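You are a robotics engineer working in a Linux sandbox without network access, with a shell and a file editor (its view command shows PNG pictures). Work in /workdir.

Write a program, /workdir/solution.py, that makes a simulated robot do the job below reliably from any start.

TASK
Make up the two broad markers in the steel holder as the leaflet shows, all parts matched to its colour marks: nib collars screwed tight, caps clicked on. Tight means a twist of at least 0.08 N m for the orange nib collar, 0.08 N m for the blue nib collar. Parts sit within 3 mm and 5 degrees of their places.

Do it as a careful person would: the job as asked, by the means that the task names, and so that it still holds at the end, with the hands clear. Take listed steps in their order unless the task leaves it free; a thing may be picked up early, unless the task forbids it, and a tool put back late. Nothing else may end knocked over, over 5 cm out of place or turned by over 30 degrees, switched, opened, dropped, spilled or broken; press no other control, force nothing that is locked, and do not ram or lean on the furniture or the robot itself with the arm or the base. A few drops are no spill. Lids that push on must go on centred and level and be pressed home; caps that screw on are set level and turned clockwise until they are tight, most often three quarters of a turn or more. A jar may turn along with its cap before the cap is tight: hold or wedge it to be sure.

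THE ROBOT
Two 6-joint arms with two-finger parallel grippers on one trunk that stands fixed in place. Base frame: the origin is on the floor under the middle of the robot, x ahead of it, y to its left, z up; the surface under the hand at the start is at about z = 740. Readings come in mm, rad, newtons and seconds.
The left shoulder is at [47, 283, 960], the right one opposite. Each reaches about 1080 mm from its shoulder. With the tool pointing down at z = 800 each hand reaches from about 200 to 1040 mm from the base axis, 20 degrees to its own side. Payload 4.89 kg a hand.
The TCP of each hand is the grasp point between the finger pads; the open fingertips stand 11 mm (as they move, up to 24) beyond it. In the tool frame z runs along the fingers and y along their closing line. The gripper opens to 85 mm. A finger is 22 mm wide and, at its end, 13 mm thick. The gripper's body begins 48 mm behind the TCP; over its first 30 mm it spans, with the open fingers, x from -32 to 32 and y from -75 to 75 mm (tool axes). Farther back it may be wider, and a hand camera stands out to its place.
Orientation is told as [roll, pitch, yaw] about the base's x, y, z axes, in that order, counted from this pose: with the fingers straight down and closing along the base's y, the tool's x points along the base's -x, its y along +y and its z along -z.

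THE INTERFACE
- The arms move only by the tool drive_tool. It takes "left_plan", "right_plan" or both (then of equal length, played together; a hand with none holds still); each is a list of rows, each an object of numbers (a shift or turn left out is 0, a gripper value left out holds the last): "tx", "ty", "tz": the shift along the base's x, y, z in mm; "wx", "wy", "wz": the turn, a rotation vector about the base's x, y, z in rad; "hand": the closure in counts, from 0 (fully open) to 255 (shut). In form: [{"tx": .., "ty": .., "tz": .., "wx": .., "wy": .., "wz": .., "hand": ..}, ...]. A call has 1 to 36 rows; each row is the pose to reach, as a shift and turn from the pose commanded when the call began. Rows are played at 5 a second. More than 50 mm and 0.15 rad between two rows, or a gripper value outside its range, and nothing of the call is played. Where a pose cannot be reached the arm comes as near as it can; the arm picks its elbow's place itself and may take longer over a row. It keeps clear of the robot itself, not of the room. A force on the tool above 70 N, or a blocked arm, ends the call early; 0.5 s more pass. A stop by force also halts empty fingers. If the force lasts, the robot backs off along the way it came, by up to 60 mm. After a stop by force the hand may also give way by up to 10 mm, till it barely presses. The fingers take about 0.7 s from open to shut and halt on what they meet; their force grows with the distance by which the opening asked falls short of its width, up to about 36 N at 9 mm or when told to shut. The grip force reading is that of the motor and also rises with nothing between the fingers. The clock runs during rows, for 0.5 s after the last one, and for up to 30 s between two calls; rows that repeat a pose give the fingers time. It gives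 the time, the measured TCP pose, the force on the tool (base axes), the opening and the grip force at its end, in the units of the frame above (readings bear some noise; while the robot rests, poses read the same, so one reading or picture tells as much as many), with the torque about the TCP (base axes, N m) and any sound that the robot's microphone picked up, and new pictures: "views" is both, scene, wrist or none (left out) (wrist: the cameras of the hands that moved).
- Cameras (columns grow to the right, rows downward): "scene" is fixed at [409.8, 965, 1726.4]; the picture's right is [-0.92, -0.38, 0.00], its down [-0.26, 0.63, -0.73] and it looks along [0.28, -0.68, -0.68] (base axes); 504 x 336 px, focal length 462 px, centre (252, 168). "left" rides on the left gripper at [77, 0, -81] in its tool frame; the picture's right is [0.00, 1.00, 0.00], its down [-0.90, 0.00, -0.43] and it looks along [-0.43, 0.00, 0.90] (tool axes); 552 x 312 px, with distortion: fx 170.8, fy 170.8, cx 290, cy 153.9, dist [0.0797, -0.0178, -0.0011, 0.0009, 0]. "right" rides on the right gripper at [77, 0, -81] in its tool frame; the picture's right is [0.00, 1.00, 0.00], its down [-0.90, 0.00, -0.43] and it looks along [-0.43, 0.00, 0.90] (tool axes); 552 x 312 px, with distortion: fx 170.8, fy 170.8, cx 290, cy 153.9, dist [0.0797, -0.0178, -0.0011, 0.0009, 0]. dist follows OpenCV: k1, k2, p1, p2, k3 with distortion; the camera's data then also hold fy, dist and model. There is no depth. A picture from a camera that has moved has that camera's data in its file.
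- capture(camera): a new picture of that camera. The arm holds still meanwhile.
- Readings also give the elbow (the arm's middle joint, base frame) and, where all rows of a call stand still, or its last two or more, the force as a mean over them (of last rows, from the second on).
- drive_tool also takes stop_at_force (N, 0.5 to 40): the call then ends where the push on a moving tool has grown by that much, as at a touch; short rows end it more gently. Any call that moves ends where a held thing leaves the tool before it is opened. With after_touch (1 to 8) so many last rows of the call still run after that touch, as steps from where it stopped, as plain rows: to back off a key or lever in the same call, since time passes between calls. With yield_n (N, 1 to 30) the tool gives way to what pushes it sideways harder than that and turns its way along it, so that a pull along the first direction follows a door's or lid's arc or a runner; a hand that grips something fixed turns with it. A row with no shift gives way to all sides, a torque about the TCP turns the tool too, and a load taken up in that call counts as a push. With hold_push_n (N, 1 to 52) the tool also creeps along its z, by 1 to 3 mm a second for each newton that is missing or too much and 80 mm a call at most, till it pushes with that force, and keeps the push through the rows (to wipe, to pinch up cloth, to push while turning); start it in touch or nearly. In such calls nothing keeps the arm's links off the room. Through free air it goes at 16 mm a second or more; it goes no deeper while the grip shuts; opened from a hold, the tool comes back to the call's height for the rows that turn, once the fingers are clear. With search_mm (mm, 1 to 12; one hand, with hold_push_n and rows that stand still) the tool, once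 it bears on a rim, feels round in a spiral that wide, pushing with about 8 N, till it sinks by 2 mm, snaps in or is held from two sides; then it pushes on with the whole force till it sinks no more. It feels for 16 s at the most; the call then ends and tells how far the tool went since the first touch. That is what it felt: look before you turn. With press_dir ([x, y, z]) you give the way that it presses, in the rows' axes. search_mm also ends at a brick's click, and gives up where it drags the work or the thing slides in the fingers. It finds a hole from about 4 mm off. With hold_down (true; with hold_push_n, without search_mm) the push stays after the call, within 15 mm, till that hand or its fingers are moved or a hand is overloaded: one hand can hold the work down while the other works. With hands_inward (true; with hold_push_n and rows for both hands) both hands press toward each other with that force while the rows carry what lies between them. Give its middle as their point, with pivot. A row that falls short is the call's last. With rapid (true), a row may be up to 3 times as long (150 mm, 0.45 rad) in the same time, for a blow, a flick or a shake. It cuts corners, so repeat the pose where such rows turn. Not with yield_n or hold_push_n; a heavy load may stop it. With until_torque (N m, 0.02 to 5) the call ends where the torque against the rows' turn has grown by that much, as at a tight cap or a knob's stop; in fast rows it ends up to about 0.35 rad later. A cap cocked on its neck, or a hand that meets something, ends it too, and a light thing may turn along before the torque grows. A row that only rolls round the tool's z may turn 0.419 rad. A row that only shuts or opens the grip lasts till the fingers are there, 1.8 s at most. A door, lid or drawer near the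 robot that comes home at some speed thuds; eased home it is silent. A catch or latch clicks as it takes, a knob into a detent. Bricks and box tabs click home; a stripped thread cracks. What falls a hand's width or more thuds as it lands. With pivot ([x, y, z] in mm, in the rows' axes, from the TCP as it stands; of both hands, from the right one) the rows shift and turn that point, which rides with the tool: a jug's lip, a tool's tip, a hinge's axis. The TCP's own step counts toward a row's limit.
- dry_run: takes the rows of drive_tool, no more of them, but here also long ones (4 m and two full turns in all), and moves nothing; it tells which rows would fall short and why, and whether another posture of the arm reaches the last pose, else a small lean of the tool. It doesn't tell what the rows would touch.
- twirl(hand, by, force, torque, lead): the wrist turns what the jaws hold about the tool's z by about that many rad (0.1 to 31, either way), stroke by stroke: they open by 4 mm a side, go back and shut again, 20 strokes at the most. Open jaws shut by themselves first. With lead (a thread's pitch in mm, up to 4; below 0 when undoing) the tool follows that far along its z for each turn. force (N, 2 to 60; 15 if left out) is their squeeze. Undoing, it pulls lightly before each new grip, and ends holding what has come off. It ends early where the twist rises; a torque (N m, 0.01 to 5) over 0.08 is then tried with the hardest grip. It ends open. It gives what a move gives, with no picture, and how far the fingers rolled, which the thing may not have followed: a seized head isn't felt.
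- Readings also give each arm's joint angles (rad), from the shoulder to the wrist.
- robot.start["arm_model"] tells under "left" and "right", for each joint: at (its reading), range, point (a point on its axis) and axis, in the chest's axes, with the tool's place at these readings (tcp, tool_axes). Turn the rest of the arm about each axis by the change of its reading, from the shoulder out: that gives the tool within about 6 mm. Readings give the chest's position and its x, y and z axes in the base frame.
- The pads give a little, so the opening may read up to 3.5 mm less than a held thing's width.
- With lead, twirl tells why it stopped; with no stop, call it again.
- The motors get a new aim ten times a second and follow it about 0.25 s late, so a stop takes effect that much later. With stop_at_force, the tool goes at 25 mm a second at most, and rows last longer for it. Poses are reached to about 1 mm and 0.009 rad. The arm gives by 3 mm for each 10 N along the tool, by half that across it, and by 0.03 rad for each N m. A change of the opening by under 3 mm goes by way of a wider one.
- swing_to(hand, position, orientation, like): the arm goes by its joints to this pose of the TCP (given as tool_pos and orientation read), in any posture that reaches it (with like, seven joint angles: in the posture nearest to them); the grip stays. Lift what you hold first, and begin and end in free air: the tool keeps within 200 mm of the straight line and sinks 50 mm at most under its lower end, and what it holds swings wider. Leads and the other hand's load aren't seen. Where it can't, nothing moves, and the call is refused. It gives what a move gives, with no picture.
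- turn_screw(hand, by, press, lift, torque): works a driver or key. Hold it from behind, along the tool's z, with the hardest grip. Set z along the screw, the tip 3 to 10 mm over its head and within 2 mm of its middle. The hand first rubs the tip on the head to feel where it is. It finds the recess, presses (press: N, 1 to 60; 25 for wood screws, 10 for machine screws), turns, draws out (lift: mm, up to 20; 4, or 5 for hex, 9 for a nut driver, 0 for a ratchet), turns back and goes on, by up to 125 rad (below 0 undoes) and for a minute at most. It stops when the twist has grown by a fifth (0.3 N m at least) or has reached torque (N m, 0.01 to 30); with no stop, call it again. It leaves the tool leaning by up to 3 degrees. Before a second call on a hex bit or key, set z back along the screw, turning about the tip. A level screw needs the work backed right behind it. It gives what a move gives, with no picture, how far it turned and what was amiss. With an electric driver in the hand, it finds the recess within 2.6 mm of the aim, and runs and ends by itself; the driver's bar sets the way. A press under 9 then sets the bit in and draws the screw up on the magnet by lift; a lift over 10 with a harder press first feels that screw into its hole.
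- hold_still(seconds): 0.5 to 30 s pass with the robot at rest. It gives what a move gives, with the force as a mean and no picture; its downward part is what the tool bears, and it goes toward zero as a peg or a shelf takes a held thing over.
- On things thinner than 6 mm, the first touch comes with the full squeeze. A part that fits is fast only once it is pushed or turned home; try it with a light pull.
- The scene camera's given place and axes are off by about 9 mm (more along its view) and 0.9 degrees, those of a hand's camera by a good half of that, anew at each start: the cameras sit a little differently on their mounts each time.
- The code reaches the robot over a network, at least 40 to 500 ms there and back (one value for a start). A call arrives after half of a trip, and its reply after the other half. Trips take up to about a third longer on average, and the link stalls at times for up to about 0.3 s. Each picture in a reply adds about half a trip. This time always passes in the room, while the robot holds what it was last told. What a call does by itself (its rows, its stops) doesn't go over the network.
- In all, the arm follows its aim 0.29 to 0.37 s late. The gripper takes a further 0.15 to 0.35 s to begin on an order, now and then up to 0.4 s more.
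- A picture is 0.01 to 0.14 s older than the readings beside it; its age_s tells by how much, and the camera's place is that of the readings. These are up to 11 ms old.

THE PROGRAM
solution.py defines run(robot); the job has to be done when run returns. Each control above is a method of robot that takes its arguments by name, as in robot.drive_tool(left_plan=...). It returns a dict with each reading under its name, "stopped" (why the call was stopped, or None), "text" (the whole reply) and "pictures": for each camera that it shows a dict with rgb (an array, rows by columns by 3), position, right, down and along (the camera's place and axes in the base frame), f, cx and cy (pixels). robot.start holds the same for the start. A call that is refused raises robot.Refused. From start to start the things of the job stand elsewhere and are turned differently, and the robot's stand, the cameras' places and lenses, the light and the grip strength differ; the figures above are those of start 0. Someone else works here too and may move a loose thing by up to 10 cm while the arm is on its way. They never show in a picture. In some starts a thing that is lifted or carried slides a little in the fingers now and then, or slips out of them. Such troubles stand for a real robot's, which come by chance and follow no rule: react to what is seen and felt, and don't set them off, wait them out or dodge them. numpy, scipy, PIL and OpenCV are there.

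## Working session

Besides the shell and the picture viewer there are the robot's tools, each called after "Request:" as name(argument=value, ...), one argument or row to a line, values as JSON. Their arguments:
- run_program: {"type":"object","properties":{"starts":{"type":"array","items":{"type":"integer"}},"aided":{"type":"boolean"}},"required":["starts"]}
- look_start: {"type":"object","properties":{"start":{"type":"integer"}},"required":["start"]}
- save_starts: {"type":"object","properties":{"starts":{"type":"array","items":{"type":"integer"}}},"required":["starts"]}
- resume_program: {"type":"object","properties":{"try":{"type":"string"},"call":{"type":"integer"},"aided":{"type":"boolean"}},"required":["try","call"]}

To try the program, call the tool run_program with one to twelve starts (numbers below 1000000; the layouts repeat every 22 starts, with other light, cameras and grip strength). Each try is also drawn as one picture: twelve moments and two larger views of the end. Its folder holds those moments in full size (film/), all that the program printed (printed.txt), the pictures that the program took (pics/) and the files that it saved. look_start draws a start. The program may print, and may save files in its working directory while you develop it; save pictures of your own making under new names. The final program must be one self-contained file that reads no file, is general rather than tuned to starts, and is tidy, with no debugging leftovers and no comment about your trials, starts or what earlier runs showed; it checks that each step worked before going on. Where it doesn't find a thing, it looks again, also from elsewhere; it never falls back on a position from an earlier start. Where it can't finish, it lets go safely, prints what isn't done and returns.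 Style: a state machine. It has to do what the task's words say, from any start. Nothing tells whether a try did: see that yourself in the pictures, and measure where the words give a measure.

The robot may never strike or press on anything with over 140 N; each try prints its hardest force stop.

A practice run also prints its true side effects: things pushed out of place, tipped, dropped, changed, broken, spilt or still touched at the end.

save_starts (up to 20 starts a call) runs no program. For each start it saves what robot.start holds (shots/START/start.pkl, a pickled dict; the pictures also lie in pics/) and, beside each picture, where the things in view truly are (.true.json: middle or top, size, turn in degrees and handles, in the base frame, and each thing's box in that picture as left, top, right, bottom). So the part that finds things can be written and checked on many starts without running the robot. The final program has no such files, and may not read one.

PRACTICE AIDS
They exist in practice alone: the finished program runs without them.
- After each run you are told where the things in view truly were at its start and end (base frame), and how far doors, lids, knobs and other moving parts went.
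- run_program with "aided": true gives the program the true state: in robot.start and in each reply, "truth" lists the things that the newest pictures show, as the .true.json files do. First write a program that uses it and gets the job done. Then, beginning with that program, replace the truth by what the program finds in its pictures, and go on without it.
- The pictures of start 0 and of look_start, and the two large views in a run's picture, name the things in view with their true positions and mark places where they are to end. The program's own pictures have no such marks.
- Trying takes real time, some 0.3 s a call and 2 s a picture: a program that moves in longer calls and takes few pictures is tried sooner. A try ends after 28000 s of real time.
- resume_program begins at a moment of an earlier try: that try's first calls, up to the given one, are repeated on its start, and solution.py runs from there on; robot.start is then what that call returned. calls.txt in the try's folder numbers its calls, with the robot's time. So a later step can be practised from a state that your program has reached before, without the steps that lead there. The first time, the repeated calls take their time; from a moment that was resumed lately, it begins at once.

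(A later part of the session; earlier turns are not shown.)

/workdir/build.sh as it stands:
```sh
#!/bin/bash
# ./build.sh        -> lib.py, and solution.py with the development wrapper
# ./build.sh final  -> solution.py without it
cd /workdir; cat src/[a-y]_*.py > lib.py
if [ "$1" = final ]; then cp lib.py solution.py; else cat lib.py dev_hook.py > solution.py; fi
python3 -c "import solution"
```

```bash
cd /workdir && cat src/g_plan.py; cat dev_hook.py; cat lg.sh
```

```text
# ---------------------------------------------------------------- planning

LEAST_CLEARANCE, STEEPEST_LEAN, LEG_COST = 2.4, np.radians(92), 4.0


@functools.cache
def grips_for(kind):
    """Ways to hold a kind of part across its axis: its poses in the tool's frame, and a cost for each."""
    shape = SHAPES[kind]
    tip, stations = fingertip(shape.width), np.arange(shape.hold[0] + 0.5, shape.hold[1], 1.0)
    grips, costs = [], []
    for degrees in range(-165, 181, 15):
        rotation = turn(Y * np.radians(180 - degrees))
        depths = (0,) if degrees % 180 == 0 else (-5, -2, 1, 4, 7, 10, 14, 19)
        for depth, height in itertools.product(depths, np.arange(shape.hold[0] - 2, shape.hold[1] + 3, 5 if depths[0] else 2)):
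            grip = frame(rotation, Z * (tip - depth) - rotation @ Z * height)
            line = carry(grip, stations[:, None] * Z)
            inside = np.min([11 - np.abs(line[:, 0]), tip - line[:, 2], line[:, 2] - tip + 37], 0)
            surface = carry(grip, shape.points)
            crowded = any(((surface > np.add(low, -4)) & (surface < np.add(high, 4))).all(1).any() for low, high in BODY_BOXES)
            length, bite = (inside > 0).sum(), inside.max()
            if length >= 7 and bite > 2 and not crowded:
                grips.append(grip)
                costs.append((max(24 - length, 0) / 9) ** 2 + (max(8 - bite, 0) / 4) ** 2)
    return np.array(grips), np.array(costs)


def line_up(tool, grip, pose, square):
    """The tool pose near the given one at which a part held with this grip lies in the pose."""
    held = tool @ grip
    rotation = turn(turn_onto(held[:3, 2], pose[:3, 2])) @ held[:3, :3]
    if square:
        spin = np.arctan2(*(rotation[:, 0] @ pose[:3, :3])[1::-1])
        rotation = rotation @ turn(-Z * ((spin + np.pi / 4) % (np.pi / 2) - np.pi / 4))
    return frame(rotation, pose[:3, 3]) @ inverse(grip)


def between_pads(grip, shape):
    """The nearest grip that flat pads allow: the part's axis lies in the plane midway between them."""
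    rotation = turn(Y * np.arctan2(grip[0, 2], grip[2, 2]))
    return frame(rotation, carry(grip, shape.middle) * (1, 0, 1) - rotation @ shape.middle)


class Site:
    """A pose of a part, with the cost for each arm and grip to take it there or leave it there.

    Costs start as lower bounds; the clearance is added only for the grips that the search asks about."""

    def __init__(self, pose, shape, grips, arms, solids, lift, rolls=(0,)):
        self.pose, self.arms, self.solids = pose, arms, solids
        self.spheres = hand_spheres(shape.opening, shape.width)
        if shape.square:
            spins = np.arange(4) * np.pi / 2
        elif abs(pose[2, 2]) > 0.99:
            spins = np.arange(24) * np.pi / 12
        else:
            spins = np.arctan2(pose[2, 1], pose[2, 0]) + np.r_[rolls, np.add(rolls, np.pi)]
        self.tools = np.array([pose @ frame(turn(Z * spin)) for spin in spins]) @ np.linalg.inv(grips)[:, None]
        lean = np.arccos(np.clip(-self.tools[..., 2, 2], -1, 1))
        tips = self.tools[..., 2, 3] + fingertip(shape.width) * self.tools[..., 2, 2] - 11 * np.abs(self.tools[..., 2, 0])
        slant = np.abs(self.tools[..., 2, 1])
        middle = carry(pose, shape.middle)
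        floor = max((solid.top for solid in solids if solid.aside(middle) < 0 and solid.top < pose[2, 3] + 1), default=0)
        usable = (lean < STEEPEST_LEAN) & (slant < 0.26 + max(rolls)) & (tips > floor + LEAST_CLEARANCE)
        raised = self.tools.copy()
        raised[..., 2, 3] += lift
        self.costs = []
        for arm in arms:
            spare, roll, _ = arm.posture(self.tools)
            spare = np.minimum(spare, arm.posture(raised)[0])
            cost = (lean / 0.8) ** 2 + 8 * slant + (np.maximum(25 - spare, 0) / 20) ** 2 + 0.05 * roll ** 2 + np.maximum(np.abs(roll) - 2.3, 0) * 2
            self.costs.append(np.where(usable & (spare > 0) & (np.abs(roll) < ROLL_LIMIT - ROLL_RESERVE), cost, np.inf))
        self.costs = np.array(self.costs)
        self.least, self.checked = self.costs.min(2), np.zeros((len(arms), len(grips)), bool)

    def check(self, arm, grip):
        costs = self.costs[arm, grip]
        possible = np.isfinite(costs)
        clearance = self.arms[arm].clearance(self.tools[grip, possible], self.spheres, self.solids)
        costs[possible] += np.where(clearance > LEAST_CLEARANCE, 3 / np.maximum(clearance - 1.4, 1), np.inf)
        self.least[arm, grip], self.checked[arm, grip] = costs.min(), True

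    def tool(self, arm, grip):
        return self.tools[grip, self.costs[arm, grip].argmin()]


@dataclass
class Leg:
    """One move of a part from where it is to its seat, or to a resting place on the way."""
    arm: Arm
    grip: np.ndarray
    take: np.ndarray
    leave: np.ndarray
    rest: np.ndarray
    cost: float


def cheapest_chain(first, rests, last, grip_costs):
    """The cheapest way from the first site to the last by up to two rests, as (cost, hops).

    Each hop is an arm, a grip and the site that it leads to. With no last site any rest will do."""
    tables = np.array([site.least for site in rests]).reshape(-1, *first.least.shape)
    onward = [last.least if last else tables.min(0, initial=np.inf)]
    choices = [None if last else tables.argmin(0)]
    for _ in range(2 if rests and last else 0):
        totals = tables + (tables + onward[-1] + grip_costs + LEG_COST).min((1, 2))[:, None, None]
        onward.append(totals.min(0))
        choices.append(totals.argmin(0))
    totals = [(first.least + table + grip_costs).min() for table in onward]
    hops, site = [], first
    for level in range(int(np.argmin(totals)), -1, -1):
        arm, grip = np.unravel_index((site.least + onward[level] + grip_costs).argmin(), site.least.shape)
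        site = last if choices[level] is None else rests[choices[level][arm, grip]]
        hops.append((arm, grip, site))
    return min(totals), hops


class Planner:
    """Chooses the arm, the grip and, where one grip won't do, the resting places for a part."""

    def __init__(self, scene, arms):
        self.scene, self.arms = scene, arms

    def resting_poses(self, part):
        scene, shape = self.scene, part.shape
        places = itertools.product(range(-45, 131, 15), [y for y in range(-330, 331, 15) if not 178 < abs(y) < 285])
        places = carry(scene.holder.pose, [(x, y, 0) for x, y in places])
        places[:, 2] = scene.level(places)
        room = np.min([solid.aside(places) for solid in scene.solids([part])[2:]], 0)
        poses = scene.slots() if part.kind == "cartridge" else []
        poses = [pose for pose in poses if all(other is part or other.pose is None or apart(other.pose, pose)[0] > 20 for other in scene.parts)]
        for arm in self.arms:
            merit = np.minimum(room, 110) - 0.2 * np.linalg.norm(places[:, :2] - (700, 170 * arm.sign), axis=1)
            merit += scene.random.exponential(10.0 * max(part.failures - 1, 0), len(places))
            place = places[np.where(room > shape.height / 2 + 12, merit, -np.inf).argmax()]
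            stands = [] if part.kind == "cartridge" else [(0, 0), (np.pi / 4, 0)][:1 + shape.square]
            for yaw, lean in stands + [(yaw, np.pi / 2) for yaw in np.arange(8) * np.pi / 4]:
                rotation = turn(Z * yaw) @ turn(Y * lean)
                poses.append(frame(rotation, place + (shape.width / 2 * Z - rotation @ shape.middle if lean else 0)))
        return poses

    def plan(self, part, to_seat=True, ignoring=()):
        """The next leg for a part that rests somewhere or is in a hand, or None."""
        shape, solids = part.shape, self.scene.solids([part, *ignoring])
        grips, grip_costs = grips_for(part.kind)
        grip_costs = grip_costs + self.scene.random.exponential(2.0 * max(part.failures - 1, 0), len(grips))  # no rut after failures
        holding = next((arm for arm in self.arms if arm.held is part), None)
        if holding:
            grips, grip_costs = np.r_[[between_pads(holding.grip, shape)], grips], np.r_[0, grip_costs]
        first = Site(part.pose, shape, grips, self.arms, solids, 70, rolls=(0, 0.2, -0.2, 0.4, -0.4))
        if holding:
            first.least[:], first.checked[:] = np.inf, True
            first.least[self.arms.index(holding), 0] = 0
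        last = Site(self.scene.release_pose(part), shape, grips, self.arms, self.scene.round_seat(part), shape.entry + 30) if to_seat else None
        cost, hops = self.search(first, [], last, grip_costs) if last else (np.inf, [])
        if cost > LEG_COST + 3:
            poses = [pose for pose in self.resting_poses(part) if to_seat or holding or apart(pose, part.pose)[0] > 90]
            rests = [Site(pose, shape, grips, self.arms, solids, 70) for pose in poses]
            cost, hops = self.search(first, rests, last, grip_costs)
        if not np.isfinite(cost):
            return None
        arm, grip, site = hops[0]
        return Leg(self.arms[arm], grips[grip], first.tool(arm, grip), site.tool(arm, grip), None if site is last else site.pose, cost)

    def strokes(self, part, along, across):
        """Level shifts that would bring a part into the open, the best first. A round one rolls half as far sideways."""
        points, rolling = carry(part.pose, part.shape.points), not (part.standing or part.shape.square)
        walls = [solid for solid in self.scene.solids([part]) if solid.top > points[:, 2].min() + 3]
        lengths, merits = range(-120, 121, 30), {}
        for forward, sideways in itertools.product(lengths, (-24, 0, 24) if rolling else lengths):
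            moved = forward * along + sideways / (1 + rolling) * across
            swept, end = points + np.linspace(0.2, 1, 9)[:, None, None] * moved, part.middle + moved
            jam = -min(min(wall.distance(swept).min() for wall in walls), 0)
            room = np.clip(min(wall.aside(end) for wall in walls) - part.shape.width / 2, 20, 38)
            if 0 < np.hypot(forward, sideways) <= 120 and end[0] > min(self.scene.holder.place[0] - 80, part.middle[0]):
                merit = 2 * room - 1.5 * jam - 0.06 * np.hypot(forward, sideways)
                merits[forward, sideways] = merit + self.scene.random.exponential(part.failures)
        return [forward * along + sideways * across for forward, sideways in sorted(merits, key=merits.get, reverse=True)[:12]]

    def plan_drag(self, part):
        """An arm, the pose in which its shut fingertips rest on the part, and the shift that frees the part; or None."""
        along = X if part.standing else unit(part.axis * (1, 1, 0))
        across, yaw = np.cross(Z, along), np.arctan2(along[1], along[0])
        solids, (low, high) = self.scene.solids([part]), part.shape.hold
        tools, costs = [], []
        for quarter, lean, aside, share in itertools.product(range(4), VIEW_LEANS[:9], (0, 7, -7), (0.5, 0.2, 0.8)):
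            spot = carry(part.pose, Z * (low + share * (high - low))) + aside * across
            spot[2] = part.solid().top if part.standing else spot[2] + part.shape.width / 2
            tools.append(tool_pose(spot, yaw + quarter * np.pi / 2, lean) @ frame(origin=-fingertip(0) * Z))
            costs.append(4 * np.linalg.norm(lean) + 0.15 * abs(aside) + abs(share - 0.5))
        for shift in self.strokes(part, along, across):
            ways = np.array([[shifted(tool, step) for step in [70 * Z, *np.linspace(0 * Z, shift, 6)]] for tool in tools])
            options = []
            for arm in self.arms:
                for k in np.flatnonzero(arm.reaches(ways).all(1)):
                    clearance = arm.clearance(ways[k], hand_spheres(0, 0), solids).min()
                    if clearance > LEAST_CLEARANCE:
                        options.append((costs[k] + 6 / clearance + abs(arm.posture(tools[k])[1]) / 3, arm, tools[k], shift))
            if options:
                return min(options, key=lambda option: option[0])[1:]
        return None

    @staticmethod
    def search(first, rests, last, grip_costs):
        while True:
            cost, hops = cheapest_chain(first, rests, last, grip_costs)
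            starts = [first] + [site for _, _, site in hops]
            pending = [(site, arm, grip) for start, (arm, grip, end) in zip(starts, hops) for site in (start, end) if not site.checked[arm, grip]]
            if not pending or not np.isfinite(cost):
                return cost, hops
            for site, arm, grip in pending:
                if not site.checked[arm, grip]:
                    site.check(arm, grip)


# ================================================================ development wrapper
import pickle, time, traceback, builtins
np.set_printoptions(precision=1, suppress=True, linewidth=200)
_NAMES = {'barrel': 'marker barrel', 'cartridge': 'ink cartridge', 'collar': 'nib collar', 'cap': 'broad marker cap'}
_LOG = []
def log(*a):
    _LOG.append(' '.join(map(str, a)))
def print(*a):
    log('>>>', *a); builtins.print(*a)
class _Spy:
    def __init__(s, robot):
        s.robot, s.Refused, s.start, s.rec, s.truth, s.clock, s.n, s.pics = robot, robot.Refused, robot.start, [], {}, 0, 0, 0
        s.note(robot.start)
    def note(s, r):
        s.clock = r.get('clock', s.clock)
        for t in r.get('truth') or []:
            s.truth[t['name']] = dict(t, call=s.n)
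        c = dict(r)
        s.pics += len(r.get('pictures') or {})
        c['pictures'] = {k: dict(p, rgb=None) for k, p in (r.get('pictures') or {}).items()}
        s.rec.append(c)
    def __getattr__(s, name):
        def call(**kw):
            try:
                r = getattr(s.robot, name)(**kw)
            except s.Refused as e:
                s.rec.append(str(e)); log('   REFUSED', e); raise
            s.n += 1
            s.note(r); s.rec[-1]['kw'] = kw
            side = kw.get('hand') or ('left' if 'left_plan' in kw else 'right')
            extra = [l for l in r['text'].split('\n') if not any(k in l for k in ('_tool_pos', '_orientation', '_force', '_moment', '_gap', '_joint', '_elbow', 'chest', 'clock', 'joints allow', 'mean force', 'picture', '.png', 'camera'))]
            opts = {k[:6]: v for k, v in kw.items() if 'plan' not in k and k not in ('press_dir', 'hand')}
            log('    #%d' % s.n, name[:5], side[0], len(kw.get(side + '_plan', [])), opts or '', np.array(r[side + '_tool_pos']), 'f', np.array(r[side + '_force']), 'gap', r[side + '_finger_gap'], ' | '.join(extra).replace('the force on the tool changed by as much as was asked', 'touch').replace('tool went since the first touch', 'went').split('; the commanded pose')[0][:200], ('pic %d' % s.pics) if r.get('pictures') else '')
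            return r
        return call
def _desc(leg):
    f = lambda T: 'lean %.0f az %.0f yaw %.0f z %.0f' % (np.degrees(np.linalg.norm(lean_and_yaw(T)[0])), np.degrees(np.arctan2(T[1, 2], T[0, 2])) if T[2, 2] > -.999 else 0, np.degrees(lean_and_yaw(T)[1]), T[2, 3])
    return '%s cost %.1f take[%s] leave[%s] %s' % (leg.arm.side, leg.cost, f(leg.take), f(leg.leave), 'SEAT' if leg.rest is None else 'rest %s ax %s' % (leg.rest[:3, 3].round(), leg.rest[:3, 2].round(1)))
def _watch(cls, name, fmt):
    old = getattr(cls, name) if cls else globals()[name]
    def new(*a, **k):
        r = old(*a, **k)
        t = fmt(r, *a, **k)
        if t: log('      .' + name, t)
        return r
    setattr(cls, name, new) if cls else globals().__setitem__(name, new)
_watch(None, 'fit_mounts', lambda r, h, v: '%s place %s' % ((r * 100).round().astype(int), h.place * (1, 1, 1, 57.3)))
_watch(Scene, 'presence', lambda r, s, p, v: r < 0.7 and '%s %.2f' % (p, r))
_watch(Scene, 'track_holder', lambda r, s, *v, **k: '%s %s' % (r, s.holder.place * (1, 1, 1, 57.3)))
_watch(Scene, 'open_end', lambda r, s, p: '%.2f' % r)
_watch(Scene, 'fit_in_seat', lambda r, s, p, v: '%.2f over %.1f at %s' % (r[0], r[1][2, 3] - s.seat(p)[2, 3], r[1][:3, 3]))
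_watch(None, 'best_fit', lambda r, p, poses, *a, **k: len(poses) > 1 and 'n=%d share %.2f' % (len(poses), r[0]))
_watch(Job, 'see_grip', lambda r, j, v, g, *a: '%.2f middle %s pitch %.1f' % (r[0], carry(r[1], j.part.shape.middle), np.degrees(np.arctan2(r[1][0, 2], -r[1][2, 2]))))
_watch(Job, 'adopt', lambda r, j, leg: _desc(leg) if leg else 'none')
_watch(Scene, 'refine', lambda r, s, p, *a: p in s.parts and '%s %.2f %s' % (p, r, p.middle))
_watch(Scene, 'find_part', lambda r, s, p, v: '%s views %d %s' % (p, len(v), None if p.pose is None else (p.middle, p.axis)))
_watch(Job, 'update_grip', lambda r, j, v: '%.1f grip %s' % (r, carry(j.arm.grip, j.part.shape.middle)))
_watch(Scene, 'track_barrel', lambda r, s, c, v: '%s %s' % (r, s.part(c, 'barrel').pose[:3, 3]))
_watch(Planner, 'plan_drag', lambda r, s, p: 'none' if r is None else '%s tool %s z %s shift %s' % (r[0].side, r[1][:3, 3], r[1][:3, 2].round(2).tolist(), r[2]))
def _wrap(name):
    old = getattr(Job, name)
    def state(job):
        spy = job.robot
        log('[%.0fs cpu %.0f]' % (spy.clock, time.process_time()), name.upper(), job.part or '')
        try:
            return old(job)
        finally:
            for p in job.scene.parts if name in ('locate',) else [job.part] if job.part and name != 'choose' else []:
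                t = spy.truth.get(p.colour + ' ' + _NAMES[p.kind])
                if t and p.pose is not None:
                    log('      =', p, 'belief-truth', p.middle - t['centre'], 'tilt %.0f/%s' % (np.degrees(angle_between(p.axis, Z)), t['tilt']), 'age', spy.n - t['call'])
            if job.arm and name != 'choose': log('      = aim-pose', job.arm.aim[:3, 3] - job.arm.pose[:3, 3])
    state.__name__ = name
    setattr(Job, name, state)
for _n in 'survey calibrate locate examine choose make_room drag approach grasp transfer seek_holder let_go lower click release inspect screw press recover give_up finish'.split():
    if hasattr(Job, _n): _wrap(_n)
def run(robot):
    spy = _Spy(robot)
    try:
        Job(spy).run()
    except Exception:
        print(traceback.format_exc()[-900:])
    finally:
        builtins.print('clock %.0f calls %d pics %d cpu %.0f' % (spy.clock, spy.n, spy.pics, time.process_time()))
        open('log.txt', 'w').write('\n'.join(_LOG) + '\n')
        if type(robot).__name__ != 'Replay': pickle.dump(spy.rec, open('rec.pkl', 'wb'))
#!/bin/bash
# lg.sh RUN FROM_PATTERN N : condensed log
awk -v pat="$2" -v N="${3:-100}" '$0~pat{p=1} p{print}' /workdir/runs/$1*/log.txt | grep -v "aim-pose\|presence\|age [1-9]\|CHOOSE\|views'" | grep -v "^    #[0-9]* drive . [0-9]*  \[.*gap [0-9.]*  $" | sed -e 's/^ *//' -e 's/stopped in row//; s/ hand)//; s/belief-truth/b-t/' | cut -c1-190 | head -${3:-100}
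```

```bash
cd /workdir && ./build.sh && cat inject2.py >> solution.py && python3 -c "import solution" && cp -r src tmp/src_023 && echo ok
```

```text
ok
```

Request:
run_program(
  starts=[62,63,64,65,66,67,68,69],
  aided=true,
)

```text
start 62: the program ran to its end; ended at 975 s after 299 calls; force stops 0; side effects: none; picture: runs/023_start62/film.png
truly, at the start (base frame, mm): orange marker barrel middle [892.0, 101.0, 793.0], turned -54.0 degrees; orange ink cartridge middle [841.0, 43.0, 798.0], turned -90.0 degrees; blue marker barrel middle [752.0, 197.0, 793.0], turned -107.0 degrees; blue ink cartridge middle [841.0, 107.0, 798.0], turned -90.0 degrees; orange nib collar middle [652.0, -21.0, 775.0], turned -1.0 degrees; orange broad marker cap middle [850.0, -15.0, 766.0], turned 178.0 degrees; blue nib collar middle [747.0, -151.0, 775.0], turned 95.0 degrees; blue broad marker cap middle [676.0, 304.0, 766.0], turned 64.0 degrees; steel marker holder middle [726.0, 75.0, 766.0], turned -90.0 degrees; marker project board middle [766.0, 75.0, 757.0], turned -90.0 degrees
truly, at the end (base frame, mm): orange marker barrel middle [727.0, 114.0, 801.0], turned 88.0 degrees; blue marker barrel middle [726.0, 34.0, 801.0], turned 178.0 degrees; orange nib collar middle [727.0, 114.0, 863.0], turned 27.0 degrees; orange broad marker cap middle [727.0, 114.0, 879.0], turned 91.0 degrees; blue nib collar middle [726.0, 34.0, 863.0], turned 86.0 degrees; blue broad marker cap middle [726.0, 34.0, 879.0], turned 71.0 degrees
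transfer: injected drop
transfer: injected drop
transfer: injected drop
both markers are made up
clock 975 calls 299 pics 75 cpu 143

start 63: the program ran to its end; ended at 1629 s after 468 calls; force stops 0; side effects: none; picture: runs/023_start63/film.png
truly, at the start (base frame, mm): orange marker barrel middle [833.0, -293.0, 793.0], turned 42.0 degrees; orange ink cartridge middle [841.0, -107.0, 798.0], turned -90.0 degrees; blue marker barrel middle [659.0, -153.0, 793.0], turned 167.0 degrees; blue ink cartridge middle [841.0, -43.0, 798.0], turned -90.0 degrees; orange nib collar middle [832.0, 150.0, 775.0], turned -32.0 degrees; orange broad marker cap middle [620.0, 6.0, 758.0], turned 14.0 degrees; blue nib collar middle [881.0, -59.0, 775.0], turned -62.0 degrees; blue broad marker cap middle [614.0, -65.0, 755.0], turned -93.0 degrees; steel marker holder middle [726.0, -75.0, 766.0], turned -90.0 degrees; marker project board middle [766.0, -75.0, 757.0], turned -90.0 degrees
truly, at the end (base frame, mm): orange marker barrel middle [727.0, -36.0, 801.0], turned -1.0 degrees; blue marker barrel middle [725.0, -116.0, 801.0], turned 90.0 degrees; blue ink cartridge middle [726.0, -116.0, 808.0], turned 137.0 degrees; orange nib collar middle [727.0, -36.0, 863.0], turned -30.0 degrees; orange broad marker cap middle [727.0, -36.0, 879.0], turned -9.0 degrees; blue nib collar middle [725.0, -116.0, 863.0], turned 97.0 degrees; blue broad marker cap middle [725.0, -116.0, 879.0], turned 153.0 degrees
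transfer: injected drop
transfer: injected drop
transfer: the blue cartridge left the fingers
transfer: injected drop
the blue cartridge is no longer where it was
both markers are made up
clock 1629 calls 468 pics 103 cpu 445

start 64: the program ran to its end; ended at 1414 s after 429 calls; force stops 0; side effects: none; picture: runs/023_start64/film.png
truly, at the start (base frame, mm): orange marker barrel middle [917.0, -104.0, 785.0], turned 90.0 degrees; orange ink cartridge middle [841.0, 43.0, 798.0], turned -90.0 degrees; blue marker barrel middle [647.0, 233.0, 793.0], turned -73.0 degrees; blue ink cartridge middle [841.0, 107.0, 798.0], turned -90.0 degrees; orange nib collar middle [700.0, 203.0, 775.0], turned 34.0 degrees; orange broad marker cap middle [673.0, -82.0, 766.0], turned 25.0 degrees; blue nib collar middle [615.0, -79.0, 767.0], turned 153.0 degrees; blue broad marker cap middle [824.0, -36.0, 766.0], turned -75.0 degrees; steel marker holder middle [726.0, 75.0, 766.0], turned -90.0 degrees
truly, at the end (base frame, mm): orange marker barrel middle [724.0, 116.0, 801.0], turned 89.0 degrees; blue marker barrel middle [724.0, 36.0, 801.0], turned -1.0 degrees; orange nib collar middle [724.0, 116.0, 863.0], turned 58.0 degrees; orange broad marker cap middle [724.0, 116.0, 879.0], turned 55.0 degrees; blue nib collar middle [724.0, 36.0, 863.0], turned 157.0 degrees; blue broad marker cap middle [724.0, 36.0, 879.0], turned 101.0 degrees
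transfer: injected drop
transfer: injected drop
the orange cartridge is no longer where it was
transfer: injected drop
the blue cap is no longer where it was
both markers are made up
clock 1414 calls 429 pics 98 cpu 313

start 65: the program ran to its end; ended at 1563 s after 408 calls; force stops 0; side effects: none; picture: runs/023_start65/film.png
truly, at the start (base frame, mm): orange marker barrel middle [717.0, -183.0, 793.0], turned -166.0 degrees; orange ink cartridge middle [841.0, -57.0, 798.0], turned -90.0 degrees; blue marker barrel middle [923.0, 55.0, 785.0], turned 19.0 degrees; blue ink cartridge middle [841.0, 7.0, 798.0], turned -90.0 degrees; orange nib collar middle [695.0, 186.0, 775.0], turned -115.0 degrees; orange broad marker cap middle [922.0, -79.0, 758.0], turned 25.0 degrees; blue nib collar middle [646.0, -84.0, 775.0], turned 176.0 degrees; blue broad marker cap middle [809.0, 180.0, 766.0], turned 53.0 degrees; steel marker holder middle [726.0, -25.0, 766.0], turned -90.0 degrees; marker project board middle [766.0, -25.0, 757.0], turned -90.0 degrees
truly, at the end (base frame, mm): orange marker barrel middle [734.0, 10.0, 801.0], turned -179.0 degrees; orange ink cartridge middle [734.0, 10.0, 808.0], turned 63.0 degrees; blue marker barrel middle [736.0, -71.0, 801.0], turned -91.0 degrees; blue ink cartridge middle [736.0, -70.0, 808.0], turned 140.0 degrees; orange nib collar middle [802.0, -69.0, 761.0], turned -136.0 degrees; orange broad marker cap middle [922.0, -79.0, 758.0], turned 25.0 degrees; blue nib collar middle [736.0, -71.0, 863.0], turned 156.0 degrees; blue broad marker cap middle [813.0, 177.0, 766.0], turned 54.0 degrees
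transfer: injected drop
transfer: the blue cartridge left the fingers
transfer: injected drop
not done: orange collar, orange cap, blue cap
clock 1563 calls 408 pics 92 cpu 565

start 66: the program ran to its end; ended at 1220 s after 394 calls; force stops 0; side effects: none; picture: runs/023_start66/film.png
truly, at the start (base frame, mm): orange marker barrel middle [719.0, -227.0, 756.0], turned 170.0 degrees; orange ink cartridge middle [841.0, 43.0, 798.0], turned -90.0 degrees; blue marker barrel middle [781.0, -117.0, 793.0], turned -15.0 degrees; blue ink cartridge middle [841.0, 107.0, 798.0], turned -90.0 degrees; orange nib collar middle [664.0, 360.0, 767.0], turned 64.0 degrees; orange broad marker cap middle [795.0, 115.0, 766.0], turned 117.0 degrees; blue nib collar middle [918.0, -33.0, 767.0], turned -174.0 degrees; blue broad marker cap middle [612.0, 207.0, 758.0], turned 75.0 degrees; steel marker holder middle [726.0, 75.0, 766.0], turned -90.0 degrees; marker project board middle [766.0, 75.0, 757.0], turned -90.0 degrees
truly, at the end (base frame, mm): orange marker barrel middle [726.0, 114.0, 801.0], turned 180.0 degrees; blue marker barrel middle [726.0, 34.0, 801.0], turned -1.0 degrees; orange nib collar middle [726.0, 114.0, 863.0], turned 62.0 degrees; orange broad marker cap middle [726.0, 114.0, 879.0], turned 174.0 degrees; blue nib collar middle [726.0, 34.0, 863.0], turned -180.0 degrees; blue broad marker cap middle [726.0, 34.0, 879.0], turned 81.0 degrees
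transfer: the orange barrel left the fingers
the blue collar is no longer where it was
transfer: injected drop
transfer: injected drop
transfer: injected drop
lower: the orange cap stopped 30 mm too high
both markers are made up
clock 1220 calls 394 pics 92 cpu 168

start 67: the program ran to its end; ended at 947 s after 313 calls; force stops 0; side effects: none; picture: runs/023_start67/film.png
truly, at the start (base frame, mm): orange marker barrel middle [652.0, -44.0, 793.0], turned 0.0 degrees; orange ink cartridge middle [841.0, 93.0, 798.0], turned -90.0 degrees; blue marker barrel middle [887.0, 337.0, 793.0], turned 94.0 degrees; blue ink cartridge middle [841.0, 157.0, 798.0], turned -90.0 degrees; orange nib collar middle [871.0, 281.0, 775.0], turned 173.0 degrees; orange broad marker cap middle [732.0, -173.0, 758.0], turned 99.0 degrees; blue nib collar middle [935.0, 45.0, 767.0], turned -144.0 degrees; blue broad marker cap middle [925.0, 135.0, 758.0], turned 153.0 degrees; steel marker holder middle [726.0, 125.0, 766.0], turned -90.0 degrees; marker project board middle [766.0, 125.0, 757.0], turned -90.0 degrees
truly, at the end (base frame, mm): orange marker barrel middle [727.0, 166.0, 801.0], turned -1.0 degrees; blue marker barrel middle [725.0, 86.0, 801.0], turned -91.0 degrees; orange nib collar middle [727.0, 166.0, 863.0], turned 168.0 degrees; orange broad marker cap middle [727.0, 166.0, 879.0], turned 128.0 degrees; blue nib collar middle [725.0, 86.0, 863.0], turned -132.0 degrees; blue broad marker cap middle [725.0, 86.0, 879.0], turned 156.0 degrees
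transfer: injected drop
transfer: injected drop
transfer: injected drop
both markers are made up
clock 947 calls 313 pics 78 cpu 173

start 68: the program ran to its end; ended at 991 s after 331 calls; force stops 0; side effects: none; picture: runs/023_start68/film.png
truly, at the start (base frame, mm): orange marker barrel middle [741.0, -319.0, 785.0], turned -94.0 degrees; orange ink cartridge middle [841.0, -57.0, 798.0], turned -90.0 degrees; blue marker barrel middle [684.0, 163.0, 793.0], turned -105.0 degrees; blue ink cartridge middle [841.0, 7.0, 798.0], turned -90.0 degrees; orange nib collar middle [750.0, 137.0, 775.0], turned -179.0 degrees; orange broad marker cap middle [600.0, -83.0, 754.0], turned 84.0 degrees; blue nib collar middle [787.0, -39.0, 775.0], turned -173.0 degrees; blue broad marker cap middle [885.0, 172.0, 766.0], turned 172.0 degrees; steel marker holder middle [726.0, -25.0, 766.0], turned -90.0 degrees; marker project board middle [766.0, -25.0, 757.0], turned -90.0 degrees
truly, at the end (base frame, mm): orange marker barrel middle [727.0, 15.0, 801.0], turned -1.0 degrees; blue marker barrel middle [725.0, -66.0, 801.0], turned 179.0 degrees; orange nib collar middle [727.0, 15.0, 863.0], turned -167.0 degrees; orange broad marker cap middle [727.0, 15.0, 879.0], turned -138.0 degrees; blue nib collar middle [725.0, -66.0, 863.0], turned -178.0 degrees; blue broad marker cap middle [725.0, -66.0, 879.0], turned -177.0 degrees
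transfer: injected drop
transfer: injected drop
transfer: injected drop
lower: the orange collar stopped 10 mm too high
both markers are made up
clock 991 calls 331 pics 76 cpu 138

start 69: the program ran to its end; ended at 1124 s after 364 calls; force stops 0; side effects: none; picture: runs/023_start69/film.png
truly, at the start (base frame, mm): orange marker barrel middle [786.0, -152.0, 793.0], turned 30.0 degrees; orange ink cartridge middle [841.0, -57.0, 798.0], turned -90.0 degrees; blue marker barrel middle [955.0, 112.0, 756.0], turned -173.0 degrees; blue ink cartridge middle [841.0, 7.0, 798.0], turned -90.0 degrees; orange nib collar middle [642.0, 78.0, 775.0], turned 94.0 degrees; orange broad marker cap middle [931.0, -76.0, 758.0], turned -58.0 degrees; blue nib collar middle [667.0, -236.0, 775.0], turned 68.0 degrees; blue broad marker cap middle [916.0, -199.0, 755.0], turned 90.0 degrees; steel marker holder middle [726.0, -25.0, 766.0], turned -90.0 degrees
truly, at the end (base frame, mm): orange marker barrel middle [727.0, 15.0, 801.0], turned -1.0 degrees; blue marker barrel middle [726.0, -65.0, 801.0], turned -1.0 degrees; orange nib collar middle [727.0, 15.0, 863.0], turned 163.0 degrees; orange broad marker cap middle [727.0, 15.0, 879.0], turned -79.0 degrees; blue nib collar middle [726.0, -65.0, 863.0], turned 57.0 degrees; blue broad marker cap middle [726.0, -65.0, 879.0], turned 73.0 degrees
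the orange barrel has slid in the fingers
the blue barrel has slid in the fingers
transfer: injected drop
transfer: injected drop
transfer: injected drop
both markers are made up
clock 1124 calls 364 pics 84 cpu 157
```

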